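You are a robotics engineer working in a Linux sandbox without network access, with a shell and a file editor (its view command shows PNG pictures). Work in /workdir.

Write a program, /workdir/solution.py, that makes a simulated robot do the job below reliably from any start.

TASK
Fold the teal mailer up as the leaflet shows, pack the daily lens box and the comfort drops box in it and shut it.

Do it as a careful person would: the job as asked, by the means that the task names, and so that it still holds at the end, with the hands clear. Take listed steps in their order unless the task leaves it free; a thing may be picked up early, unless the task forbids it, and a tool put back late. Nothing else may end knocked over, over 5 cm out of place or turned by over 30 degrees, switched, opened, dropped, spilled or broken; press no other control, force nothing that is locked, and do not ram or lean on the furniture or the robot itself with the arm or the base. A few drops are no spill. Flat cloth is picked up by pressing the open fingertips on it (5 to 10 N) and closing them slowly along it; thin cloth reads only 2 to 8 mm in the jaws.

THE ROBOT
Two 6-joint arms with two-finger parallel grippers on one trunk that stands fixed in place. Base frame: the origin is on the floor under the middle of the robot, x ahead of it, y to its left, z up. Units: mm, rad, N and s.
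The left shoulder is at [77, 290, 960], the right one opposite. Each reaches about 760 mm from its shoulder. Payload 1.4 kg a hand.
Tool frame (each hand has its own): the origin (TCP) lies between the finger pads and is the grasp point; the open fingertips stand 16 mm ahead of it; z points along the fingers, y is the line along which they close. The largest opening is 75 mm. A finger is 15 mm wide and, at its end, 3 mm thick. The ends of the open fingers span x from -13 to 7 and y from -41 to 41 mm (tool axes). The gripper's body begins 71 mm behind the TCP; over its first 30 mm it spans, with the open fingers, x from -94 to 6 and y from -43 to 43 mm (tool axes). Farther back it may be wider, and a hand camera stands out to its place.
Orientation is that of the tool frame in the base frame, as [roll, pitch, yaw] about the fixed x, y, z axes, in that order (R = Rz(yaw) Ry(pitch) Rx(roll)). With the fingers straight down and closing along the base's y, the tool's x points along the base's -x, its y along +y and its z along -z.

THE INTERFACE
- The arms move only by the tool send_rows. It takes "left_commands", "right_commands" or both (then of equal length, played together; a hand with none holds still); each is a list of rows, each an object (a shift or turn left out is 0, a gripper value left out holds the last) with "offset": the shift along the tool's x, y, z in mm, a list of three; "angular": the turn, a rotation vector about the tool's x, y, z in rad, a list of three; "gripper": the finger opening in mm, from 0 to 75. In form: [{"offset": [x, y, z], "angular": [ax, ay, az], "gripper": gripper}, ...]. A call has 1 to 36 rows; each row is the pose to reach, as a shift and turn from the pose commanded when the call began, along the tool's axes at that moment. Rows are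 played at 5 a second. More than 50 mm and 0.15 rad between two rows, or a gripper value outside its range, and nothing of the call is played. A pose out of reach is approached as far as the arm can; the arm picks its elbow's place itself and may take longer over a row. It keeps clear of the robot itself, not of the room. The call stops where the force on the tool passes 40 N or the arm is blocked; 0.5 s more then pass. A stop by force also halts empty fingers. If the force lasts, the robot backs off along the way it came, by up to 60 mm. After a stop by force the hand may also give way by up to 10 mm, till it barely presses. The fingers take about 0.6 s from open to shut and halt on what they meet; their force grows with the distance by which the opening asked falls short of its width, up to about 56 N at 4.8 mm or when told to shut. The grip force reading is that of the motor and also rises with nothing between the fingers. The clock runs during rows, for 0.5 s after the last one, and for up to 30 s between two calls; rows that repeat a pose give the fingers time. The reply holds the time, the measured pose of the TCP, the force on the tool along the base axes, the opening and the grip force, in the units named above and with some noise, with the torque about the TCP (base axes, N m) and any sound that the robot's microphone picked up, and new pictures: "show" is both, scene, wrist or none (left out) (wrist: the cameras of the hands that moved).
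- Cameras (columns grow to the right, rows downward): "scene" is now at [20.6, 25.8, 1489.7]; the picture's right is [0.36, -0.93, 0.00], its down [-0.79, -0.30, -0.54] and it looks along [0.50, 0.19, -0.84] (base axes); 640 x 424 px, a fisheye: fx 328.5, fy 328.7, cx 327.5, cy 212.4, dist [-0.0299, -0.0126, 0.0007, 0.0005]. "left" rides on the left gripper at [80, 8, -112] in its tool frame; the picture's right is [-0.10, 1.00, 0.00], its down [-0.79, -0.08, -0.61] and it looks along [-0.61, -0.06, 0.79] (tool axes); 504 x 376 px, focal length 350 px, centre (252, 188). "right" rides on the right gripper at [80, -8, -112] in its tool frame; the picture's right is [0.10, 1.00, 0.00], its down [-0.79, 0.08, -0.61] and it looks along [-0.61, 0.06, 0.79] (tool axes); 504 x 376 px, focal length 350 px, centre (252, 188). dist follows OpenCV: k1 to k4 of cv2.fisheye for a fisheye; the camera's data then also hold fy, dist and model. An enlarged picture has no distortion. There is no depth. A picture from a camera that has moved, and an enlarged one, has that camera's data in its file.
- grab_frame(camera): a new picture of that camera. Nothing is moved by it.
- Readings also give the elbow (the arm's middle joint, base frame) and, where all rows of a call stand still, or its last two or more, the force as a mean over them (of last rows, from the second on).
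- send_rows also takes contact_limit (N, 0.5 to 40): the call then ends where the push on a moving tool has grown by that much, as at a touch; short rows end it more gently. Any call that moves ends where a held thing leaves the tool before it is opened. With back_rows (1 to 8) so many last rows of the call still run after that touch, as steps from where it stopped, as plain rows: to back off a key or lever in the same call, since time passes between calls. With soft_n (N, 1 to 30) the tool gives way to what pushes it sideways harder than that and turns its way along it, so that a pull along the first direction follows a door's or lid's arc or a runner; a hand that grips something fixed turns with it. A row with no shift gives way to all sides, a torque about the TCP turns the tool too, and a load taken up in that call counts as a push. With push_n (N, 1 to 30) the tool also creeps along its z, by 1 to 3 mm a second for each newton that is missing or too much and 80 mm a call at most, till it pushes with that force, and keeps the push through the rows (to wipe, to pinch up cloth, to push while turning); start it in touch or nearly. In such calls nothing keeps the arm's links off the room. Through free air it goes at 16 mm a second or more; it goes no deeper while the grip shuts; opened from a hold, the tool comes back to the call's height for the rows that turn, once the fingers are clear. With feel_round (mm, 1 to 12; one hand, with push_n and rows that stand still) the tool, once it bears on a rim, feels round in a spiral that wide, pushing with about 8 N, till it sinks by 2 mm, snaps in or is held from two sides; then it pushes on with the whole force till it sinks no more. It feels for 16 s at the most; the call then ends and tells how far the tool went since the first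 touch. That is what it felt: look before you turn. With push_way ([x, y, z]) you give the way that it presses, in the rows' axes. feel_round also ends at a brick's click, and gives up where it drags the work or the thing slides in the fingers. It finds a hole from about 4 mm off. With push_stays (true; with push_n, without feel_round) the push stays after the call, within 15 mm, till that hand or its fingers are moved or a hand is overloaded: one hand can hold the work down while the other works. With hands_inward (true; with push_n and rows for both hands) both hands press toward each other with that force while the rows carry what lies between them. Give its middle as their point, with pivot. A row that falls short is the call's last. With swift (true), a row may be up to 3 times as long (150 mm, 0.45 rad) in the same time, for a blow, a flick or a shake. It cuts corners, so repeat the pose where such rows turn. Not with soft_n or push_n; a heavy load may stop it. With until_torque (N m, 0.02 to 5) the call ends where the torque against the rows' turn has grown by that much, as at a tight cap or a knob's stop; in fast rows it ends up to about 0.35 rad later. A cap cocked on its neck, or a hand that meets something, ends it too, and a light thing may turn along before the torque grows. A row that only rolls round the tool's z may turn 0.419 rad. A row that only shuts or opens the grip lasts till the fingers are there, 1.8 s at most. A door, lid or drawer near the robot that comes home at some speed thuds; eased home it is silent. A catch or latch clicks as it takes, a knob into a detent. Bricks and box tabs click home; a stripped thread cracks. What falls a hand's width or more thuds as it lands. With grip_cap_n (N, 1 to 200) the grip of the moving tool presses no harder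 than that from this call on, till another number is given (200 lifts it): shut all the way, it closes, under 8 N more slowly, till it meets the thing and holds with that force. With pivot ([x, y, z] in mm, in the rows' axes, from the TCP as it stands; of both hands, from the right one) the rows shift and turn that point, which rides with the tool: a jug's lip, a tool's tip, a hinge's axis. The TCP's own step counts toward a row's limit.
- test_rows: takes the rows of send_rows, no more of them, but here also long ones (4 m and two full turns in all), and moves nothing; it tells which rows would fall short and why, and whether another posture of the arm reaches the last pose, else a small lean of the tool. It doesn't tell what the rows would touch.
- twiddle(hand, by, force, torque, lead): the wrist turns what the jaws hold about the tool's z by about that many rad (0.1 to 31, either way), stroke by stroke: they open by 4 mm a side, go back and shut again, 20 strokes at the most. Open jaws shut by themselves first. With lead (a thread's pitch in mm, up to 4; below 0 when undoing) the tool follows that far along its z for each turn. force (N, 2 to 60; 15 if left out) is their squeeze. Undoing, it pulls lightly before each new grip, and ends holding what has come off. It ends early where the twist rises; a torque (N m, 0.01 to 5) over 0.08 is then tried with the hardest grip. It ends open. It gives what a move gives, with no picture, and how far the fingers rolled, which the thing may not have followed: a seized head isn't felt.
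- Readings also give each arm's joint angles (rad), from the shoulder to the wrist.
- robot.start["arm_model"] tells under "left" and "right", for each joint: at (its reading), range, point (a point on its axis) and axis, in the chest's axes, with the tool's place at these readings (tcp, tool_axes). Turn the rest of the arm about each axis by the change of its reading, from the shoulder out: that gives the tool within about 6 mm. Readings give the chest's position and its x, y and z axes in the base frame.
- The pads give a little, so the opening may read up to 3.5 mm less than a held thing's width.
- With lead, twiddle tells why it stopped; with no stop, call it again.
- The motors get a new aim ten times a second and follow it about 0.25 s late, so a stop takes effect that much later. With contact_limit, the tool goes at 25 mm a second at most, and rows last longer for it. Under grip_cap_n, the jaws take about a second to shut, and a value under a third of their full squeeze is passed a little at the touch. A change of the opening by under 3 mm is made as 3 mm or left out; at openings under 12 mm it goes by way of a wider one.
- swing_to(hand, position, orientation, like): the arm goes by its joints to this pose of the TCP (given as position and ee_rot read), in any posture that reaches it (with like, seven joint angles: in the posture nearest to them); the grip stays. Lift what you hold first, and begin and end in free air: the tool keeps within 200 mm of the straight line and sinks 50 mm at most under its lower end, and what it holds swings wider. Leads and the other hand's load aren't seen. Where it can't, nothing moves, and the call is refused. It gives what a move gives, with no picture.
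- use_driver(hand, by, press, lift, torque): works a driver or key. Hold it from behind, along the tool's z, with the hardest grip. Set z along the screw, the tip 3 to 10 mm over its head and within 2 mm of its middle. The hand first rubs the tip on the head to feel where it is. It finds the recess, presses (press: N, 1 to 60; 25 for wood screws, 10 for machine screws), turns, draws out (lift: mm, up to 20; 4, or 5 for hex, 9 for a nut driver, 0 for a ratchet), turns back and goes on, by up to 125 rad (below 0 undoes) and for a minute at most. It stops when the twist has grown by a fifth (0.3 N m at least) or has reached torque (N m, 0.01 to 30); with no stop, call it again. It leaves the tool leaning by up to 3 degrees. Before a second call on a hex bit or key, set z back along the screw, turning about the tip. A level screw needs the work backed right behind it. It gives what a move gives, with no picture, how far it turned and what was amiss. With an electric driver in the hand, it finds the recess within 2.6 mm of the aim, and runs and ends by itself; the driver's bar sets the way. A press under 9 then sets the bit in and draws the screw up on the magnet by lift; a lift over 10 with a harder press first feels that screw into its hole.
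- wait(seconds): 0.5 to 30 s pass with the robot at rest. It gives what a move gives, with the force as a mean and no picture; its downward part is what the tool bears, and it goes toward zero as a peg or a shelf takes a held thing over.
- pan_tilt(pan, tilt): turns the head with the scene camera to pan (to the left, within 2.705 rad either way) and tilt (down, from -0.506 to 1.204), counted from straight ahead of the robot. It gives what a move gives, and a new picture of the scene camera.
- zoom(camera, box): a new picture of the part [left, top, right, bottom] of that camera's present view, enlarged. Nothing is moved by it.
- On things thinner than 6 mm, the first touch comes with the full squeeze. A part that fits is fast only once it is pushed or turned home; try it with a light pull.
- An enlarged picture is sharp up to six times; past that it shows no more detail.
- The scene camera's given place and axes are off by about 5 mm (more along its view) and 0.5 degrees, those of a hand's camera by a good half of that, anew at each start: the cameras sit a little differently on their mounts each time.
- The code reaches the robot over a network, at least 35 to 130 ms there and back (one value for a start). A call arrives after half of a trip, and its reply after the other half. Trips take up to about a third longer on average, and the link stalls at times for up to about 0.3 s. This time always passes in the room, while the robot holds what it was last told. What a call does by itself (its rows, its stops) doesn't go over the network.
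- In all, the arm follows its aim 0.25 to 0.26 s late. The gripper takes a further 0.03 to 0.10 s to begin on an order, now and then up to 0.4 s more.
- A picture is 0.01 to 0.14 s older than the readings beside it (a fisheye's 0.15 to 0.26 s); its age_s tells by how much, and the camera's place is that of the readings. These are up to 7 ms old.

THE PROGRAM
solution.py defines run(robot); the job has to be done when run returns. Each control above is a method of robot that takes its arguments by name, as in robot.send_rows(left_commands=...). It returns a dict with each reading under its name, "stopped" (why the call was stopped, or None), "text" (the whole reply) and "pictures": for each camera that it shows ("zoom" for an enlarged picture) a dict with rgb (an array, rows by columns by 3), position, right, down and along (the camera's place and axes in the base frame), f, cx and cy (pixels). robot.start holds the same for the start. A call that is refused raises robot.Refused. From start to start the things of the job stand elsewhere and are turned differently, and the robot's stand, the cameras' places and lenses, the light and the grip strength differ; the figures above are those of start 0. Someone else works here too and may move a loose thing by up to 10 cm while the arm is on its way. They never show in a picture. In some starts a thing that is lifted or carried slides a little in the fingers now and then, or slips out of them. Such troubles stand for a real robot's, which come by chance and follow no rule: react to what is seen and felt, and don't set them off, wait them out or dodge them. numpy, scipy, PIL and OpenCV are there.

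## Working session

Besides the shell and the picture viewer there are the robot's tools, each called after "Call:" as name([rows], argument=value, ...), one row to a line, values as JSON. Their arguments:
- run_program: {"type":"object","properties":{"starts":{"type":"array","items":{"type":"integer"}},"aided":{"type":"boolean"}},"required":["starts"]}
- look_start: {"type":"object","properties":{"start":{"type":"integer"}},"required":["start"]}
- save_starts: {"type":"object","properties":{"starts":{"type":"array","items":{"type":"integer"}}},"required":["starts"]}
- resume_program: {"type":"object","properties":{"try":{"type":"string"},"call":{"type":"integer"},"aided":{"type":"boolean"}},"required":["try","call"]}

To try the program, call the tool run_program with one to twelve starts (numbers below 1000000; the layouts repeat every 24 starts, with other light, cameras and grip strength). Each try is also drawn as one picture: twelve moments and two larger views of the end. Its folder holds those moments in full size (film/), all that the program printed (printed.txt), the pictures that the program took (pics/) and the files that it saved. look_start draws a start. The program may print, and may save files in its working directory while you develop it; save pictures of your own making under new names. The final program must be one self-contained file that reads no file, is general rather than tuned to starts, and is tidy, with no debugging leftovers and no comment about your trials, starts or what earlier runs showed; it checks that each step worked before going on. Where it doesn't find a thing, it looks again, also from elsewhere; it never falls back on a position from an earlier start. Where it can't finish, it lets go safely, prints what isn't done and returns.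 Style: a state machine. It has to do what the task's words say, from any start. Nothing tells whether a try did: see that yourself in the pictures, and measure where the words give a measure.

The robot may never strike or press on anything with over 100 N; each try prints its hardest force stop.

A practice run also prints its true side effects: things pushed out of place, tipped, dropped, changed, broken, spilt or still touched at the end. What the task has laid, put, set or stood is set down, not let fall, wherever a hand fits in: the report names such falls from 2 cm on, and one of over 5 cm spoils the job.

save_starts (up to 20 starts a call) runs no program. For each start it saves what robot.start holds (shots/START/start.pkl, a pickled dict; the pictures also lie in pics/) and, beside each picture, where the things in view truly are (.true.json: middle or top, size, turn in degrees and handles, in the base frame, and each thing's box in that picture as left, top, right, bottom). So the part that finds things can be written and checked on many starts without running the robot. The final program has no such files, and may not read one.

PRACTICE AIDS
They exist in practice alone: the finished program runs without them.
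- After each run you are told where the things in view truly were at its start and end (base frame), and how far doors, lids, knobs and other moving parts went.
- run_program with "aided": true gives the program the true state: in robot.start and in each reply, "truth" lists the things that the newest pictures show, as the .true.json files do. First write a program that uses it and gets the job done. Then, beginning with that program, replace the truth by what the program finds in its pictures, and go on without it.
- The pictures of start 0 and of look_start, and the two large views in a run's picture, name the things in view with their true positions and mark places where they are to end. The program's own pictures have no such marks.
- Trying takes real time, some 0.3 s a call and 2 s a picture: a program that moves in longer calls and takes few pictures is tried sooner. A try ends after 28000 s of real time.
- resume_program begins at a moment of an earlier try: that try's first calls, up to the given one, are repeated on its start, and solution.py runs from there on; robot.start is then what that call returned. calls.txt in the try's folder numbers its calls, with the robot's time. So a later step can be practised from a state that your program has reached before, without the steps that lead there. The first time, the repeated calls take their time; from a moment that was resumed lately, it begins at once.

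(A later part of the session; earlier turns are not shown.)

```bash
cd /workdir && cat src/60_job*
```

```text
# ---------------------------------------------------------------- the job

FRONT_RIM = 117.0   # from the middle of the base to the rim of the flat front wall
BENCH_X = 385.0     # how far ahead of the robot the mailer is best worked on
BENCH_SHIFT = 50.0  # and how far to either side it may be
OVERHANG = 29.0     # how far the blank stands out over the table's edge when it is tipped
LID_REACH = 80.0    # how far from its crease the lid is pushed

BENCH_TOLERANCES = (16, 20, 6)     # mm along and across, and degrees
EAR_FOLDED = 68.0   # from this angle on, the rising side wall takes an ear along
LATCHED = {'outer': 89.6, 'top': 81.0, 'inner': 98.3, 'front ear': 90.0, 'back ear': 90.0}

# How far a fit may shift (mm) and turn (degrees) the mailer.
ON_TABLE, TIPPED = (10, 10, 0.5, 0.7, 0.7, 5), (10, 10, 5, 1, 4, 5)

# How the left hand leans (toward, tilt, camera) while it pushes an ear to 0, 40, 80, 115 and 150 degrees.
EAR_LEANS = {'back': ([-89, -88, -55, -42, -34], [57, 58, 62, 62, 60], [153, 161, 182, 184, 178]),
             'front': ([-76, -76, -88, -92, -94], [50, 50, 48, 48, 47], [72, 64, 72, 87, 95])}
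# The same for a wing, from -30 degrees on.
WING_LEANS = ([-91, -75, -62, -43, -22, -17], [68, 72, 71, 66, 62, 62], [162, 160, 160, 160, 160, 160])
# The angles of lid and tuck, and how far from its crease the tuck is pushed, on the lid's way down.
LID_WAY = [(10, 68, 25), (26, 66, 28), (34, 68, 37), (38, 92, 37), (43, 112, 37), (58, 114, 36), (67, 106, 30)]
# The tool in a product's frame: off its middle, so that the gripper's body stays over it.
GRASP = placing(np.array([-17.0, 0, 5]), leaning(0, 0, 180))


def back_way(angle):
    """Along the back wall from its crease, and square to its inner face, in the mailer's frame."""
    return X * cosd(angle) + Z * sind(angle), Z * cosd(angle) - X * sind(angle)


def front_way(angle):
    """Along the front wall from its crease, and square to its inner face, in the mailer's frame."""
    return Z * sind(angle) - X * cosd(angle), Z * cosd(angle) + X * sind(angle)


def outer_face(name, angles, u, v):
    """Where a place on a panel's outer face is in the mailer's frame at these angles, and which way is inward there."""
    frame = Mailer(ORIGIN, angles).frames()[name]
    return frame.at(u, v, 0), frame.R[:, 2]


def tipped_back(angle):
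    """The mailer's frame, in itself, when the base is tipped up about its back crease."""
    return flat(54, 0, 0).then(Pose(np.zeros(3), turn(Y, angle))).then(flat(-54, 0, 0))


def across_lid(tilt, lean=42):
    """Tool axes for the left hand closing across the lid's hinge, tilted toward the back and leaning inward."""
    return pointing([sind(tilt) * cosd(lean), -sind(lean), -cosd(tilt) * cosd(lean)], np.array([cosd(tilt), 0, sind(tilt)]))


class Job:
    """The steps of the job, and what is known of the things on the table."""

    def __init__(self, robot):
        self.rig = Rig(robot)
        self.eyes = Eyes(self.rig)
        self.hands = self.rig.hands
        self.mailer = None
        self.edge = self.bench = None   # the table's edge in front of the work, and where the mailer is best worked on
        self.clutter = []
        self.free = []                  # the creases that have been folded and are not held by anything
        self.former = {}                # the angles that the creases last worked on had before
        self.latched = []               # the sides whose walls are held by their tabs
        self.lying = {}                 # the poses of the products on the table
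        self.packed = []
        self.carried = None             # the hand that holds a product, and the way back to where it was

    # ------------------------------------------------------------ looking

    def expect(self, angles):
        """Notes where some creases will come to rest if the work on them goes well."""
        self.former.update({name: self.mailer.angles[name] for name in angles if name not in self.former})
        self.free += [name for name in angles if name not in self.free]
        self.mailer = self.mailer.folded(angles)

    def lock(self, angles):
        """Notes that some creases are held at these angles."""
        self.mailer = self.mailer.folded(angles)
        self.free = [name for name in self.free if name not in angles]
        self.former = {name: angle for name, angle in self.former.items() if name not in angles}

    def sightings(self, leeway):
        """Fits of the mailer, first where and as it should be, then as it was before, then anywhere on the table."""
        guesses = [self.mailer]
        if self.former:
            guesses += [self.mailer.folded({name: angle + share * (self.mailer.angles[name] - angle)
                                            for name, angle in self.former.items()}) for share in (0, 0.5)]
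        spans = {}
        for name in sorted(self.free, key=list(PANELS).index):
            angles = [guess.angles[name] for guess in guesses]
            spans[name] = (min(angles) - 21, max(angles) + 21)
        picture = self.eyes.from_head(np.vstack([guess.corners() for guess in guesses]), 35)
        for guess in guesses:
            yield fit(guess, picture, spans, leeway)
        overview = self.eyes.overview()
        for guess in guesses:
            guess = locate(guess, overview, 160, steps(-60, 60, 5))
            yield fit(guess, self.eyes.from_head(guess.corners(), 35), spans, leeway)

    def sight(self, leeway=ON_TABLE):
        best, best_share = None, 0.0
        for seen, share in self.sightings(leeway):
            if share > best_share:
                best, best_share = seen, share
            if share > 0.72:
                break
        if best_share < 0.55:
            raise Trouble('the mailer cannot be made out')
        return best

    def look(self, leeway=ON_TABLE):
        seen = self.sight(leeway)
        self.mailer, self.former = Mailer(levelled(seen.pose), seen.angles), {}

    def confirm(self):
        """Makes sure, just before a hand touches it, that the mailer is still where it was."""
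        seen = self.sight()
        distance, angle = levelled(seen.pose).gap(self.mailer.pose)
        if distance > 6 or angle > 0.05:
            self.mailer = Mailer(levelled(seen.pose), self.mailer.angles)
            raise Trouble('the mailer has been moved')

    def find(self, product):
        """Looks for a product on the table: from the head where it last lay and all over, then from the hands."""
        def pictures():
            if product in self.lying:
                yield self.eyes.from_head(self.lying[product].p, 130)
            yield self.eyes.overview()
            for side in self.hands:
                yield self.eyes.from_head([(250, 100 * side, TABLE), (600, 600 * side, TABLE)], 20)
            for hand in self.hands.values():
                yield self.eyes.from_hand(hand)
            for hand, y in combinations(self.hands.values(), (400, 120)):
                self.travel(hand, placing(np.array([350, y, TABLE + 190]), leaning(0, 15, 180)).mirrored(hand.side))
                yield self.eyes.from_hand(hand)

        for picture in pictures():
            pose = find_product(product, picture)
            if pose is not None:
                self.lying[product] = pose
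                return pose
        raise Trouble(f'the {product.name} is not to be seen')

    def take_stock(self):
        """With the hands out of the way, finds the mailer and the products that are yet to be packed."""
        self.park()
        self.look()
        for product in PRODUCTS[len(self.packed):]:
            if product is PRODUCTS[len(self.packed)] and len(self.latched) == 2 and self.lies_inside(product):
                self.packed.append(product)
                self.lying.pop(product, None)
                return
            self.find(product)

    def survey(self):
        """Finds the blank, calibrates hands and cameras on it, and finds the table's edge and what lies about."""
        rig, eyes = self.rig, self.eyes
        self.mailer, self.clutter = None, [(on_table(550, 0, 0), [300, 700, 60])]
        for hand in self.hands.values():
            rig.anchor(hand)
        self.park()
        self.mailer = locate(Mailer(on_table(450, 0, 0)), eyes.overview(), 200, steps(-90, 90, 5))
        seen = self.sight((20, 20, 8, 0.7, 0.7, 10))
        eyes.level(seen.pose)
        self.mailer, bearings = Mailer(levelled(seen.pose)), []
        behind_blank = (on_table(self.mailer.corners()[:, 0].max() + 60, 0, 0), [50, 700, 300])
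        self.clutter.append(behind_blank)
        for hand in self.hands.values():
            for pose in calibration_views(hand.side, self.mailer.pose):
                self.travel(hand, pose, 0)
                rig.go({hand: [hand.aim]}, hold=1)
                bearings.append(eyes.bearing(hand, self.mailer.pose))
            self.park(hand)
            self.confirm()
        eyes.calibrate([bearing for bearing in bearings if bearing])
        for hand in self.hands.values():
            hand.forget()
            rig.anchor(hand)
        self.look()
        self.clutter = [*find_clutter(eyes.overview()), behind_blank]
        edge = find_edge(eyes.from_head([(220, -260, TABLE), (340, 260, TABLE)], 20))
        if edge is None:
            raise Trouble('the table\'s edge is not to be seen')
        self.edge = edge.shifted(edge.R[:, 1] * (np.clip(self.mailer.pose.p[1], -BENCH_SHIFT, BENCH_SHIFT) - edge.p[1]))
        self.bench = on_table(max(BENCH_X, self.edge.p[0] + 85), self.edge.p[1], 0)

    # ------------------------------------------------------------ moves that many steps share

    def placed(self, pose, side=1):
        """A pose given in the mailer's frame for its left half, taken to that side in the room."""
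        return self.mailer.pose.then(pose.mirrored(side))

    def on_side(self, way, side):
        return Way(self.placed(way.pose, side), way.grip, self.way(way.push * [1, side, 1]))

    def way(self, *direction):
        return self.mailer.pose.R @ np.ravel(direction)

    def roomier_side(self, poses):
        """The side whose hand is freer, of its joints' limits and of the clutter, in the poses that a function gives for it."""
        def freedom(side, pose):
            if joint_margin(side, pose) < 0:
                return -100
            centres, radii = arm_balls(side, inverse(side, pose), 75)
            return min(150 * joint_margin(side, pose), (distances(stacked(self.clutter), centres) - radii).min() + 25)
        return max(self.hands, key=lambda side: min(freedom(side, pose) for pose in poses(side)))

    def travel(self, hand, pose, grip=None):
        products = [(pose.shifted(Z * product.size[2] / 2), np.divide(product.size, 2)) for product, pose in self.lying.items()]
        self.rig.travel(hand, pose, self.clutter + products + (self.mailer.blocks() if self.mailer else []), grip)

    def park(self, *hands):
        for hand in hands or self.hands.values():
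            if hand.aim.pose.gap(PARKED.mirrored(hand.side))[0] > 10:
                self.travel(hand, PARKED.mirrored(hand.side))
                self.rig.anchor(hand)

    def hover(self, hand, pose, grip, height=22):
        """Brings a hand straight over a pose."""
        self.travel(hand, pose.shifted(Z * height), grip)

    def press(self, poses, newtons):
        """Sets hovering hands {hand: pose} down and presses."""
        self.rig.go({hand: [Way(pose.shifted(Z * 5))] for hand, pose in poses.items()}, pace=12)
        self.rig.settle(*poses, tolerance=1.5)
        self.rig.go({hand: [Way(pose), Way(pose, push=-Z * newtons / 2), Way(pose, push=-Z * newtons)]
                     for hand, pose in poses.items()}, pace=4, hold=1)

    def lift(self, *hands, by=Z * 22):
        self.rig.go({hand: [Way(hand.aim.pose), Way(hand.aim.pose.shifted(by))] for hand in hands}, pace=15)

    def hold_down(self, hand, pose, grip, newtons):
        self.hover(hand, pose, grip)
        self.confirm()
        self.press({hand: pose}, newtons)

    def pinch(self, hand):
        self.rig.settle(hand)
        self.rig.set_grip(hand, 0)
        self.note('pinched')
        if hand.width < 0.8:
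            raise Trouble('there is no card between the fingers')

    def back_off(self):
        """Puts down what is carried, lets go, and draws both hands straight back from wherever they are."""
        rig = self.rig
        for hand in self.hands.values():
            hand.aim = Way(hand.pose())
        if self.carried:
            (hand, way_back), self.carried = self.carried, None
            rig.follow({hand: [Way(pose) for pose in way_back]}, pace=15)
        for hand in sorted(self.hands.values(), key=Hand.gripping):
            pose = hand.pose()
            if pose.gap(PARKED.mirrored(hand.side))[0] < 30:
                continue
            rig.follow({hand: [Way(pose)]})
            if hand.gripping():
                rig.set_grip(hand, min(hand.width + 16, 75))
            retreats = [pose.shifted(by) for by in (20 * Z - 70 * pose.R[:, 2], 70 * Z, 35 * Z - 35 * pose.R[:, 2])]
            for retreat in retreats:
                if rig.can_reach(hand, retreat):
                    rig.follow({hand: [Way(retreat)]}, pace=12)
                    break

    # ------------------------------------------------------------ placing the blank

    def near(self, goal, along, across, skew):
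        """Whether the mailer is within so many mm and degrees of a pose."""
        off = goal.inverted().then(self.mailer.pose)
        return (np.abs([*off.p[:2], yaw_of(off)]) < (along, across, skew)).all()

    def drag(self, goal, *tolerances):
        """Slides the blank to a pose with a fingertip on each side wall, as upright as the arms' reach allows."""
        if self.near(goal, *tolerances):
            return
        aim, beyond = self.mailer.pose, np.zeros(3)
        choices = [touching(np.array([u, 120, CARD]), leaning(0, tilt, 180), -Z) for u, tilt in ((0, 0), (-10, 15), (-25, 25), (-35, 40))]
        spots = {hand: max((choice.mirrored(side) for choice in choices),
                           key=lambda spot: min(0.3, *(joint_margin(side, pose.then(spot)) for pose in (aim, goal))))
                 for side, hand in self.hands.items()}
        pulls = {hand: capped(goal.at(spot.at(TIP)) - aim.at(spot.at(TIP)), 2.6) - Z * 8 for hand, spot in spots.items()}
        for hand, spot in spots.items():
            self.hover(hand, aim.then(spot), 0)
        self.confirm()
        self.press({hand: aim.then(spot) for hand, spot in spots.items()}, 8)
        for _ in range(7):
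            last, aim = aim, goal.then(flat(*beyond))
            self.mailer = Mailer(goal, self.mailer.angles)
            self.rig.go({hand: [Way(last.toward(aim, share).then(spot), push=pulls[hand]) for share in (0.25, 0.5, 0.75, 1)]
                         for hand, spot in spots.items()}, pace=8, hold=1)
            self.look()
            if self.near(goal, *np.multiply(tolerances, 0.6)):
< truncated lines 295-339 >
...ft(helper, by=Z * 28)
        self.look(TIPPED)
        hold = self.placed(touching(np.array([-15, 30, CARD]), leaning(-32, 37, 105), -Z), -side)
        self.hover(helper, hold, 0)
        self.press({helper: hold}, 15)
        self.expect({'back': 48})
        rig.go({worker: [self.under_lid(side, angle) for angle in steps(7, 105, 5)]}, hold=3)
        self.note('rolled')
        rig.go({worker: [self.under_lid(side, angle) for angle in steps(105, 36, 5)]})
        rig.move(worker, worker.aim.pose.shifted(self.way(-18, 110 * side, 25)))
        self.lift(helper, by=self.way(-15, 0, 20))

    def behind_lid(self, side, angle):
        """The hand of that side with its fingertips against the outer face of the lid."""
        along, inward = back_way(angle)
        spot = [54, 55, CARD / 2] + np.interp(angle, [45, 100], [115, 145]) * along - inward * CARD / 2
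        return self.placed(touching(spot, leaning(-88, 62, -178), inward), side)

    def crease_back_wall(self):
        """Folds the back wall far over, so that it springs back to about upright."""
        start = self.mailer.angles['back'] - 18
        side = self.roomier_side(lambda side: [self.behind_lid(side, start).shifted(self.way(0, 100 * side, 0))])
        rig, worker, holder = self.rig, self.hands[side], self.hands[-side]
        self.hold_down(holder, self.placed(placing(np.array([0, 185, CARD]), leaning(-100, 29, -100)), -side), 75, 16)
        self.travel(worker, self.behind_lid(side, start).shifted(self.way(0, 100 * side, 0)), 0)
        rig.move(worker, self.behind_lid(side, start), pace=25)
        rig.go({worker: [Way(self.behind_lid(side, angle)) for angle in steps(start, 147, 5)]})
        self.note('over')
        self.expect({'back': 81})
        rig.wait(12)
        rig.go({worker: [Way(self.behind_lid(side, angle)) for angle in steps(147, 68, 5)]})
        rig.move(worker, worker.aim.pose.shifted(self.way(10, 100 * side, 30)))
        self.lift(holder)

    # ------------------------------------------------------------ front wall

    def astride_front(self, side, angle, tip=0.0):
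        """The hand of that side with the front wall between its fingers, while the base is tipped back by some degrees."""
        frame = Mailer(tipped_back(tip), {'front': angle}).frames()['front']
        return self.placed(frame.then(placing(np.array([-80, 42, CARD / 2]), pointing([cosd(32), -sind(32), 0], Z))), side)

    def on_back_of_blank(self, side, angle):
        """The hand of that side with its fingertips on the lid, which lies in line with the back wall."""
        along, inward = back_way(angle)
        return self.placed(touching([54, 45, CARD / 2] + 86 * along + inward * CARD / 2, leaning(-50, 35, 120), -inward), side)

    def raise_front_wall(self):
        """Presses the lid down, which lifts the front wall; then takes that and bends it up against the table."""
        side, tip = (-1 if self.mailer.pose.p[1] > 0 else 1), self.mailer.angles['back']
        rig, worker, helper = self.rig, self.hands[side], self.hands[-side]
        self.park(worker)
        self.hover(helper, self.on_back_of_blank(-side, tip), 0)
        self.confirm()
        rig.go({helper: [Way(self.on_back_of_blank(-side, angle)) for angle in steps(tip, 6, 6)]}, pace=10)
        self.press({helper: self.on_back_of_blank(-side, 0)}, 6)
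        self.note('tipped')
        astride = self.astride_front(side, 0, tip)
        blocks = Mailer(self.mailer.pose.then(tipped_back(tip)), self.mailer.angles).blocks()
        rig.travel(worker, astride.shifted(self.way(front_way(tip)[0] * 55)), self.clutter + blocks, 50)
        rig.move(worker, astride, pace=15)
        self.pinch(worker)
        self.lift(helper, by=self.way(0, -60 * side, 120))
        self.expect({'front': 48})
        rig.go({worker: [Way(self.astride_front(side, 92 * share, tip * (1 - share)), push=-Z * 6 * share) for share in steps(0, 1, 0.08)]}, hold=8)
        self.note('bent')
        rig.ease(worker, [Way(self.astride_front(side, angle)) for angle in steps(88, 58, 6)])
        rig.set_grip(worker, 40)
        self.lift(worker, by=self.way(front_way(65)[0] * 55))

    def outside_front(self, side, angle, push=0.0):
        """The hand of that side astride the front wall, its near finger against the wall's outer face."""
        tilt, lean, grip, depth = (np.interp(angle, [30, 60, 90, 120, 145], row) for row in (
            [30, 28, 20, 15, 10], [25, 30, 34, 36, 36], [75, 75, 50, 30, 30], [18, 18, 14, 10, 9]))
        along, inward = front_way(angle)
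        down = X * sind(tilt) - Z * cosd(tilt)
        axes = pointing(down * cosd(lean) - Y * sind(lean), cross(down, Y))
        rim = [-54, 22, CARD / 2] + 62 * along - inward * CARD / 2
        tip = rim + depth * (down if angle < 90 - tilt else -along)
        return self.on_side(Way(placing(tip, axes, (7, -grip / 2, 16)), grip, inward * push), side)

    def crease_front_wall(self):
        """Hooks the raised front wall and folds it far over, so that it springs back to about upright."""
        first = self.mailer.angles['front'] - 10
        side = 1 if self.mailer.pose.p[1] > 0 else -1
        rig, worker, holder = self.rig, self.hands[side], self.hands[-side]
        self.park(worker)
        self.hold_down(holder, self.placed(touching(np.array([17, 36, CARD]), leaning(-110, 39, 75), -Z), -side), 0, 25)
        hooked = self.outside_front(side, first).pose
        beside = hooked.shifted(self.way(-12, 0, 2))
        self.hover(worker, beside, 75, 35)
        rig.go({worker: [Way(beside), Way(hooked)]}, pace=8)
        self.note('hooked')
        self.expect({'front': 90, ('front ear', 1): -9, ('front ear', -1): -9})
        rig.go({holder: [holder.aim._replace(push=self.way(-3, 0, -25))],
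                worker: [self.outside_front(side, angle, min((angle - first) / 5, 4)) for angle in steps(first, first + 25, 5)]})
        rig.strive(worker, [self.outside_front(side, angle, 5) for angle in steps(first + 30, 140, 5)], 13)
        rig.strive(worker, [self.outside_front(side, angle)._replace(push=self.way(2, 0, -9)) for angle in steps(143, 150, 3)], 18)
        self.note('over')
        rig.wait(8)
        rig.ease(worker, [self.outside_front(side, angle) for angle in steps(150, 140, 4)])
        rig.go({worker: [self.outside_front(side, angle) for angle in steps(135, 75, 5)]})
        self.lift(worker, by=self.way(-10, 10 * side, 45))
        self.lift(holder, by=self.way(0, -25 * side, 25))

    # ------------------------------------------------------------ ears

    def behind_ear(self, wall, side, angle, push=0.0):
        """The hand of that side with its fingertips against the outer face of an ear, low down."""
        axes = leaning(*(np.interp(angle, [0, 40, 80, 115, 150], row) for row in EAR_LEANS[wall]))
        end = 1 if wall == 'back' else -1
        spot, inward = outer_face((wall + ' ear', 1), {(wall + ' ear', 1): max(angle, 0), wall: 82 if end > 0 else 87}, 69.5 * end + 1.5, 119)
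        spot = spot + min(angle, 0) * np.array([-0.75 * end, 0, 0]) - Y * np.interp(angle, [-25, 0], [10, 0])
        return self.on_side(Way(touching(spot, axes, inward), 0, inward * push), side)

    def pinch_front(self, hand):
        astride = self.astride_front(hand.side, min(self.mailer.angles['front'], 88))
        self.travel(hand, astride.shifted(Z * 58), 36)
        self.confirm()
        self.rig.move(hand, astride.shifted(Z * 2), pace=15)
        self.pinch(hand)

    def bear_down(self, hand):
        """Sets the pinched mailer down with its front wall upright, and presses it on the table."""
        upright = self.astride_front(hand.side, 87)
        self.rig.go({hand: [Way(upright.shifted(Z * 3)), *(Way(upright, push=-Z * newtons) for newtons in (0, 10, 20))]}, pace=12)

    def hold_front(self, hand):
        self.pinch_front(hand)
        self.bear_down(hand)
        self.look()

    def let_go_front(self, hand):
        self.rig.go({hand: [Way(hand.aim.pose)]})
        self.rig.set_grip(hand, 30)
        self.lift(hand, by=Z * 58)

    def crease_ears(self, side):
        """Folds both ears of a side far in, so that they spring back to about square."""
        rig, worker, holder = self.rig, self.hands[side], self.hands[-side]
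        self.hold_front(holder)
        for wall in ('back', 'front'):
            if self.mailer.angles[wall + ' ear', side] > EAR_FOLDED:
                continue
            first = min(self.mailer.angles[wall + ' ear', side], 0) - 25
            start = self.behind_ear(wall, side, first).pose
            self.travel(worker, start.shifted(self.way(0, 25 * side, 12)), 0)
            rig.move(worker, start, pace=15)
            self.expect({(wall + ' ear', side): 85})
            rig.go({worker: [self.behind_ear(wall, side, angle, np.clip(angle / 10, 0, 1.5)) for angle in steps(first, 20, 8)]})
            rig.strive(worker, [self.behind_ear(wall, side, angle, 2) for angle in steps(28, 152, 8)], 7, stride=3)
            self.note('over')
            rig.wait(6)
            rig.ease(worker, [self.behind_ear(wall, side, angle) for angle in steps(150, 60, 8)])
            self.lift(worker, by=self.way(-8, 25 * side, 25))
        self.let_go_front(holder)

    # ------------------------------------------------------------ side walls

    def astride_side(self, side, u, z, lean=43):
        """The hand of that side with the ears or the whole wall of that side between its fingers."""
        return self.placed(placing(np.array([u, 85, z]), pointing([sind(lean), 0, -cosd(lean)], Y), (7, 0, 16)), side)

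    def clamp_ears(self, hand):
        """Takes both ears of a side in one grip and draws them down on the base, which sets both walls upright."""
        rig, side = self.rig, hand.side
        swing = 0.45 * max(92 - self.mailer.angles['back'], 0)
        self.travel(hand, self.astride_side(side, -5, 80), 40)
        rig.move(hand, self.astride_side(side, 8 + swing, 26), pace=15)
        rig.settle(hand)
        rig.set_grip(hand, 0, newtons=12)
        low = self.astride_side(side, 8, CARD)
        rig.go({hand: [Way(low.shifted(Z * 4), push=-Z * 4), Way(low, push=-Z * 9), Way(low, push=-Z * 14)]}, pace=6, hold=1)
        rig.set_grip(hand, 0)

    def let_go_ears(self, hand):
        self.rig.go({hand: [Way(hand.aim.pose.shifted(Z * 2))]})
        self.rig.set_grip(hand, 24)
        self.lift(hand, by=self.way(-20, 0, 75))

    def rolling_side(self, side, fold, push=0.0):
        """The hand of that side on a side wall whose three creases are folded by so many degrees in all."""
        inward_lean, forward_lean, u = (np.interp(fold, [20, 50, 90, 120, 200, 250], row) for row in (
            [58, 52, 22, 0, 0, 0], [0, 0, 20, 35, 35, 43], [-30, -30, -22, -14, -12, 12]))
        axes = pointing([np.tan(np.radians(forward_lean)), -np.tan(np.radians(inward_lean)), -1], Y)
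        over = max(fold - 90, 0)
        top = min(0.8 * over, 88)
        angles = {('outer', 1): min(fold, 90), ('top', 1): top, ('inner', 1): over - top}
        ramp = 103 - inward_lean
        if fold < ramp:
            rim, inward = outer_face(('inner', 1), angles, u, 218)
            spot = rim - 22 * (Y * cosd(ramp) + Z * sind(ramp))
        else:
            spot, inward = outer_face(('inner', 1), angles, u, np.interp(fold, [50, 100, 150, 195, 245], [196, 196, 180, 180, 203]))
        grip = np.interp(fold, [115, 165], [0, 44]) if fold < 180 else np.interp(fold, [180, 225, 270], [106, 96, 93]) - spot[1]
        tip = (np.interp(fold, [90, 150], [1.5, 7]), -grip / 2 - np.interp(fold, [150, 210], [2.5, 0]), 16)
        return self.on_side(Way(placing(spot, axes, tip), grip, inward * push), side)

    def get_under_side(self, side, first):
        """Lifts the pinched mailer to get a fingertip under the flat side wall, and sets it down again."""
        rig, worker, holder = self.rig, self.hands[side], self.hands[-side]
        under = self.rolling_side(side, 20).pose
        outside = under.shifted(self.way(0, 40 * side, 8))
        self.hover(worker, outside, 0)
        raised = self.astride_front(-side, 72).shifted(Z * 85) if first else holder.aim.pose.shifted(Z * 50)
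        rig.go({holder: [Way(holder.aim.pose), Way(raised)]}, pace=15)
        rig.go({worker: [Way(outside), Way(under)]}, pace=12)
        self.note('under')
        self.bear_down(holder)

    def seat_tabs(self, hand):
        """Squeezes a rolled wall until its tabs are over their slots, then leans the gripper's body on its top."""
        rig, side = self.rig, hand.side
        for z in (14, 12, 10):
            rig.move(hand, self.astride_side(side, 16, z), 30, pace=4)
            rig.set_grip(hand, 0)
            rig.wait(1)
            self.note('shut')
            if hand.width < 11:
                break
        rig.clicks = 0
        rig.set_grip(hand, 0, newtons=10)
        rig.go({hand: [Way(self.astride_side(side, 18, 17, 47)), Way(self.astride_side(side, 21, 21, 52))]}, pace=2, hold=1)
        for z in steps(20, 8, 1.2):
            if rig.clicks >= 2 or hand.force[2] > 31:
                break
            rig.move(hand, self.astride_side(side, 21, z, 52), push=-Z * 8, hold=2)
        self.note('pressed')
        rig.move(hand, self.astride_side(side, 21, 20, 52))
        rig.set_grip(hand, 30)
        return rig.clicks >= 2

    def roll_side_wall(self, side):
        """Raises a side wall, rolls its inner half over the ears and squeezes its tabs into their slots."""
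        rig, worker, holder, first = self.rig, self.hands[side], self.hands[-side], not self.latched
        self.pinch_front(holder)
        self.get_under_side(side, first)
        self.look()
        self.expect({('outer', side): 50, ('top', side): 45, ('inner', side): 45})
        rig.strive(worker, [self.rolling_side(side, fold, 2) for fold in steps(20, 90, 5)], 6, stride=4)
        self.note('90')
        rig.strive(worker, [self.rolling_side(side, fold, 5) for fold in steps(96, 180, 7)], 14)
        self.note('180')
        if first:
            self.mailer, self.former = self.mailer.folded({('outer', side): 92, ('top', side): 60, ('inner', side): 30}), {}
            self.let_go_front(holder)
            self.look()
            self.clamp_ears(holder)
            self.look()
        rig.strive(worker, [self.rolling_side(side, fold)._replace(push=-Z * 6) for fold in steps(187, 215, 7)], 14)
        self.note('215')
        rig.ease(worker, [self.rolling_side(side, fold) for fold in steps(222, 250, 7)])
        self.note('250')
        if self.seat_tabs(worker):
            self.latched.append(side)
            self.lock({(name, side): angle for name, angle in LATCHED.items()})
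        else:
            self.expect({('outer', side): 50, ('top', side): 45, ('inner', side): 45})
        self.lift(worker, by=self.way(-45, 0, 65))
        (self.let_go_ears if first else self.let_go_front)(holder)
        if len(self.latched) == 2:
            self.lock({'front': 90, 'back': 91})
```

```bash
cd /workdir && sed -n 293,342p src/60_job.py; cat src/30_rig.py
```

```text
            self.look()
            if self.near(goal, *np.multiply(tolerances, 0.6)):
                break
            short = self.mailer.pose.inverted().then(goal)
            beyond = np.clip(beyond + [*short.p[:2], yaw_of(short)], (-35, -35, -12), (35, 35, 12))
        self.lift(*spots)
        self.look()
        if not self.near(goal, *tolerances):
            raise Trouble('the blank would not slide into place')

    def bring_to_bench(self):
        """Slides the mailer to where both hands reach all round it, by its front wall if that is up."""
        if self.mailer.angles['front'] < 60:
            self.drag(self.bench, *BENCH_TOLERANCES)
            return
        hand = self.hands[1 if self.mailer.pose.p[1] > 0 else -1]
        self.pinch_front(hand)
        self.mailer = Mailer(self.bench, self.mailer.angles)
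        self.bear_down(hand)
        self.let_go_front(hand)

    # ------------------------------------------------------------ back wall

    def under_lid(self, side, angle):
        """The hand of that side with its lower finger under the lid, which lies in line with the back wall."""
        along, inward = back_way(angle)
        axes, grip = pointing([0.18, -1, -0.3], -inward), np.interp(angle, [45, 105], [75, 30])
        return self.on_side(Way(placing([54, 54, CARD / 2] + 120 * along - inward * CARD / 2, axes, (7, grip / 2, 16)), grip), side)

    def raise_back_wall(self):
        """Tips the blank over the table's edge to get a finger under the lid, then swings lid and back wall up."""
        self.drag(self.edge.shifted(self.edge.R[:, 0] * (FRONT_RIM - OVERHANG)), 5, 18, 3)
        side = self.roomier_side(lambda side: [self.under_lid(side, 7).pose.shifted(self.way(-18, 100 * side, 6))])
        rig, worker, helper = self.rig, self.hands[side], self.hands[-side]
        tipper = self.placed(touching(np.array([-109, 25, CARD]), leaning(-140, 27, 105), -Z), -side)
        under = self.under_lid(side, 7).pose
        outside = under.shifted(self.way(-18, 100 * side, 6))
        self.park(worker)
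        self.hover(helper, tipper, 0)
        self.hover(worker, outside, 75, 30)
        self.confirm()
        rig.move(helper, tipper.shifted(Z * 4), pace=10)
        rig.settle(helper)
        rig.move(helper, tipper.shifted(-Z * 4), push=-Z * 3, pace=2, hold=1)
        self.note('tipped')
        rig.go({worker: [Way(outside), Way(under)]}, pace=20)
        self.lift(helper, by=Z * 28)
        self.look(TIPPED)
        hold = self.placed(touching(np.array([-15, 30, CARD]), leaning(-32, 37, 105), -Z), -side)
        self.hover(helper, hold, 0)
# ---------------------------------------------------------------- moving the hands

ROW_SHIFT, ROW_TURN, ROWS_A_CALL = 45.0, 0.14, 36
PARKED = placing(np.array([270.0, 460.0, 935.0]), leaning(0, 0, 200))
TRUNK = [(ORIGIN.shifted([40, 0, 830]), [121, 405, 30]), *((ORIGIN.shifted([60, y, 890]), [55, 65, 30]) for y in (300, -300))]

NO_PUSH = np.zeros(3)

# A place on a hand's way: the tool's true pose, the opening, and the force that the fingertips are to exert there.
Way = namedtuple('Way', 'pose grip push', defaults=(None, NO_PUSH))


class Hand:
    """One arm: what it reads, what it was told, and how far both are from where it truly is."""

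    def __init__(self, name, side):
        self.name, self.side = name, side
        self.offsets = np.zeros(6)      # true joint angles less the readings, without the sag
        self.mount = None               # the pose of the hand's camera in the tool's frame
        self.trim = np.zeros(6)         # what has to be added to the joints' aims where the hand is now
        self.slack = np.zeros(6)        # the way, -1 to 1, in which each joint's friction was last taken up
        self.reading = self.command = self.aim = self.grip = self.width = self.force = None

    def read(self, reply):
        self.reading = Pose(np.array(reply[self.name + '_position'], float),
                            Rotation.from_euler('xyz', reply[self.name + '_ee_rot']).as_matrix())
        self.width = reply[self.name + '_width']
        self.force = np.array(reply[self.name + '_contact_force'], float)

    def joints(self, pose):
        q = inverse(self.side, pose)
        if q is None:
            raise Trouble(f'a pose is out of the {self.name} arm\'s reach')
        return q

    def torques(self, q, push):
        """What the joints bear while the fingertips exert a force."""
        return joint_torques(q, [(6, right_arm(q)[1].at(TIP), push * [1, -self.side, 1])])

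    def pose(self):
        """Where the tool truly is."""
        q = self.joints(self.reading)
        flex = 0 if self.aim is None else GEAR_SAG * self.torques(q, self.aim.push)
        return forward(self.side, q + self.offsets + sag(q) + flex)

    def gripping(self):
        return self.width > self.grip + 1

    def lag(self):
        """From where the fingertips are to where they should be."""
        return self.aim.pose.at(TIP) - self.pose().at(TIP)

    def compliance(self):
        """The fingertips' give in mm per N."""
        q = self.joints(self.aim.pose)
        levers = np.array([self.torques(q, way) for way in (X, Y, Z)])
        return 1000 * levers * (1 / STIFFNESS - GEAR_SAG) @ levers.T

    def wanted(self, way):
        """The joint aims that would hold the tool at this place on its way, but for friction."""
        q = self.joints(way.pose)
        return q - self.offsets - sag(q) + self.torques(q, way.push) * (1 / STIFFNESS - GEAR_SAG)

    def order(self, way):
        """The pose to command so that the tool truly comes to this place on its way."""
        wanted = self.wanted(way)
        self.slack = np.clip(self.slack + (wanted - self.wanted(self.aim)) / FRICTION_LAG, -1, 1)
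        self.aim = way
        return forward(self.side, wanted + self.trim + self.slack * FRICTION_LAG)

    def forget(self):
        """Take the hand's aim to be where it is, as after a stop."""
        self.aim = None
        self.command, self.aim, self.trim, self.slack = self.reading, Way(self.pose()), np.zeros(6), np.zeros(6)


def given_pose(data):
    """The pose of a camera as its data tell it."""
    axes = Rotation.from_matrix(np.column_stack([data['right'], data['down'], data['along']])).as_matrix()
    return Pose(np.array(data['position'], float), axes)


def rows_between(a, b, pace):
    distance, angle = a.gap(b)
    return max(1, int(np.ceil(max(distance / pace, angle / ROW_TURN))))


class Rig:
    """Moves the hands in true coordinates."""

    def __init__(self, robot):
        self.robot = robot
        self.left, self.right = Hand('left', 1), Hand('right', -1)
        self.hands = {1: self.left, -1: self.right}
        self.clicks = 0
        self.take(robot.start)
        for hand in self.hands.values():
            hand.forget()
            hand.grip = min(hand.width, 75)
            hand.mount = hand.reading.inverted().then(given_pose(robot.start['pictures'][hand.name]))

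    def take(self, reply):
        self.reply = reply
        self.clicks += sum(line.count('click') for line in reply['text'].splitlines() if line.startswith('heard'))
        for hand in self.hands.values():
            hand.read(reply)
        return reply

    def play(self, rows, **options):
        """Sends rows {hand: [(commanded pose, opening), ...]}. Returns False if they were stopped."""
        for first in range(0, len(next(iter(rows.values()))), ROWS_A_CALL):
            call = {}
            for hand, poses in rows.items():
                call[hand.name + '_commands'] = [
                    {'offset': hand.command.local(pose.p).tolist(), 'gripper': float(grip),
                     'angular': rotation_vector(hand.command.R.T @ pose.R).tolist()}
                    for pose, grip in poses[first:first + ROWS_A_CALL]]
            verdict = self.robot.test_rows(**call)['text']
            if 'fall short' in verdict:
                for hand in rows:
                    hand.aim = Way(hand.pose())
                raise Trouble('a move would fall short: ' + verdict[:300])
            reply = self.take(self.robot.send_rows(**call, **options))
            for hand, poses in rows.items():
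                hand.command, hand.grip = poses[first:first + ROWS_A_CALL][-1]
            if reply['stopped']:
                for hand in self.hands.values():
                    hand.forget()
                return False
        return True

    def follow(self, paths, pace=ROW_SHIFT, hold=0, **options):
        """Takes hands along {hand: [Way, ...]} in step, at most pace mm a row, then holds for some rows."""
        for hand, path in paths.items():
            for way in path:
                hand.joints(way.pose)
        rows = {hand: [(hand.command, hand.grip)] for hand in paths}
        for i in range(max(map(len, paths.values()))):
            ways = {hand: path[min(i, len(path) - 1)] for hand, path in paths.items()}
            starts = {hand: hand.aim for hand in paths}
            count = max(rows_between(starts[hand].pose, way.pose, pace) for hand, way in ways.items())
            for share in np.arange(1, count + 1) / count:
                orders = {hand: hand.order(blend(starts[hand], way, share)) for hand, way in ways.items()}
                parts = max(rows_between(rows[hand][-1][0], order, ROW_SHIFT + 4) for hand, order in orders.items())
                for hand, order in orders.items():
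                    last, grip = rows[hand][-1]
                    grip = grip if ways[hand].grip is None else ways[hand].grip
                    rows[hand] += [(last.toward(order, (k + 1) / parts), grip) for k in range(parts)]
        return self.play({hand: poses[1:] + poses[-1:] * hold for hand, poses in rows.items()}, **options)

    def go(self, paths, **options):
        """As follow, but carries on where card only slid between the fingers; any other stop is trouble."""
        resting = {hand: [hand.aim] for hand in self.hands.values()}
        for _ in range(6):
            if self.follow(paths, **options):
                return
            if 'left the tool' not in self.reply['stopped']:
                break
            paths = {**resting, **{hand: remainder(path, hand.aim.pose) for hand, path in paths.items()}}
        raise Trouble('a move was stopped: ' + self.reply['stopped'])

    def move(self, hand, pose, grip=None, push=NO_PUSH, **options):
        self.go({hand: [Way(pose, grip, push)]}, **options)

    def strive(self, hand, path, limit, stride=2, helper=None):
        """Takes a hand along a path against a load, pushing the harder the more it lags, up to a limit in N.

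        The other hand does the same along the helper path, if there is one.
        """
        paths = {hand: path} if helper is None else {hand: path, self.hands[-hand.side]: helper}
        extras = {hand: np.zeros(3) for hand in paths}
        for first in range(0, len(path) + 2 * stride, stride):
            if first >= len(path) and all(np.linalg.norm(hand.lag()) < 1.5 for hand in paths):
                break
            legs = {hand: ways[min(first, len(path) - 1):first + stride] for hand, ways in paths.items()}
            self.go({hand: [way._replace(push=capped(way.push + extras[hand], limit)) for way in ways]
                     for hand, ways in legs.items()})
            extras = {hand: hand.aim.push - ways[-1].push + 0.7 * np.linalg.solve(hand.compliance() + 0.8 * np.eye(3), hand.lag())
                      for hand, ways in legs.items()}

    def ease(self, hand, path, **options):
        """Takes a hand along a path while its push fades away."""
        shares = np.clip(np.linspace(1, -0.4, len(path)), 0, 1)
        self.go({hand: [way._replace(push=hand.aim.push * share) for way, share in zip(path, shares)]}, **options)

    def set_grip(self, hand, grip, newtons=200):
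        self.go({hand: [hand.aim._replace(grip=grip)]}, hold=2, grip_cap_n=newtons)

    def settle(self, *hands, tolerance=0.8):
        """Takes out what the soft joints leave between the aim of free hands and their readings."""
        for _ in range(3):
            off = [hand for hand in hands if np.linalg.norm(hand.lag()) > tolerance]
            if not off:
                return
            for hand in off:
                error = hand.joints(hand.aim.pose) - hand.joints(hand.pose())
                slack = np.clip(hand.slack + 2 * error / FRICTION_LAG * (error * hand.slack < 0), -1, 1)
                hand.trim, hand.slack = np.clip(hand.trim + 0.8 * error, -0.03, 0.03), slack
            self.go({hand: [hand.aim] for hand in off}, hold=1)

    def anchor(self, hand):
        """Commands the present aim of a free hand outright, so that the rows that follow start from a known pose."""
        hand.trim = np.zeros(6)
        order = hand.order(hand.aim)
        self.take(self.robot.swing_to(
            hand=hand.name, position=order.p.tolist(), orientation=Rotation.from_matrix(order.R).as_euler('xyz').tolist(),
            like=np.insert(hand.joints(order), 2, 0.0).tolist()))
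        hand.command = order

    def wait(self, seconds):
        self.take(self.robot.wait(seconds=seconds))

    def can_reach(self, hand, pose):
        if joint_margin(hand.side, pose) < 0.06:
            return False
        centres, radii = arm_balls(hand.side, hand.joints(pose), hand.grip)
        return (distances(stacked(TRUNK), centres) - radii).min() > 10

    def clearance(self, hand, blocks):
        """A function that gives the room round the arm at given joint angles."""
        other = self.hands[-hand.side]
        other_centres, other_radii = arm_balls(other.side, other.joints(other.aim.pose), other.grip)
        blocks = stacked(blocks + TRUNK)

        def room(q, grip):
            centres, radii = arm_balls(hand.side, q, grip)
            apart = np.linalg.norm(centres[:, None] - other_centres, axis=2) - other_radii
            return (np.minimum.reduce([distances(blocks, centres), apart.min(1), centres[:, 2] - TABLE]) - radii).min()
        return room

    def travel(self, hand, pose, blocks, grip=None):
        """Takes a hand to a pose by its joints, on a way that keeps clear of the blocks and the other arm."""
        grip = hand.grip if grip is None else grip
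        route = plan_route(hand.side, hand.joints(hand.aim.pose), hand.joints(pose),
                           lambda q, room=self.clearance(hand, blocks): room(q, grip))
        if abs(grip - hand.grip) > 1 and grip < hand.grip:
            self.set_grip(hand, grip)
        hand.trim = np.zeros(6)
        self.go({hand: [Way(forward(hand.side, q), grip) for q in route]})


def stacked(blocks):
    """The middles, axes and half sizes of blocks, as arrays."""
    return [np.array(column) for column in zip(*((*pose, half) for pose, half in blocks))]


def distances(blocks, points):
    """How far each point is from the nearest of some stacked blocks."""
    middles, axes, halves = blocks
    return np.linalg.norm(np.maximum(np.abs((points - middles[:, None]) @ axes) - halves[:, None], 0), axis=2).min(0)


def capped(vector, limit):
    return vector * limit / max(np.linalg.norm(vector), limit)


def remainder(path, pose):
    """What is left of a path from its nearest place to a pose."""
    return path[np.argmin([np.dot(pose.gap(way.pose), [1, 100]) for way in path]):]


def blend(a, b, share):
    return Way(a.pose.toward(b.pose, share), b.grip, a.push + share * (b.push - a.push))


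def joint_steps(side, a, b, shift, angle):
    """Joint angles from a (left out) to b, so close that the tool moves by no more than shift and angle between them."""
    poses = [forward(side, a + (b - a) * share) for share in np.linspace(0, 1, 5)]
    steps = np.max([p.gap(q) for p, q in zip(poses, poses[1:])], axis=0) / [shift, angle]
    count = max(1, int(np.ceil(4 * steps.max())))
    return [a + (b - a) * (k + 1) / count for k in range(count)]


def plan_route(side, start, goal, room, margin=22.0):
    """Joint angles from start to goal, straight or by way of one or two postures, that leave room round the arm."""
    ends = [(forward(side, q), min(room(q), margin) - 2) for q in (start, goal)]

    def free(a, b):
        steps = joint_steps(side, a, b, 12, 0.07)
        for q in steps[len(steps) // 2::-4] + steps[::-1]:
            pose = forward(side, q)
            needed = min(near + 0.15 * np.dot(pose.gap(end), [1, 100]) for end, near in ends)
            if room(q) < min(margin, needed):
                return False
        return True

    def vias():
        yield []
        random = np.random.default_rng(0)
        for spread in np.repeat(np.linspace(0.3, 1.6, 14), 30):
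            posts = []
            for share in ([random.uniform(0.1, 0.9)] if random.random() < 0.5 else [0.1, 0.9]):
                pose = forward(side, start + share * (goal - start))
                shift = (random.normal(size=3) * 60 + [0, 40 * side, 70]) * spread
                posts.append(inverse(side, Pose(pose.p + shift, rotation(random.normal(size=3) * 0.2 * spread) @ pose.R)))
            if all(q is not None and (q > JOINT_LOW + 0.08).all() and (q < JOINT_HIGH - 0.08).all() and room(q) > margin
                   for q in posts):
                yield posts

    for posts in vias():
        legs = list(zip([start, *posts], [*posts, goal]))
        if all(free(a, b) for a, b in legs):
            return [q for a, b in legs for q in joint_steps(side, a, b, ROW_SHIFT - 6, ROW_TURN - 0.025)]
    raise Trouble('no free way for the arm')
```

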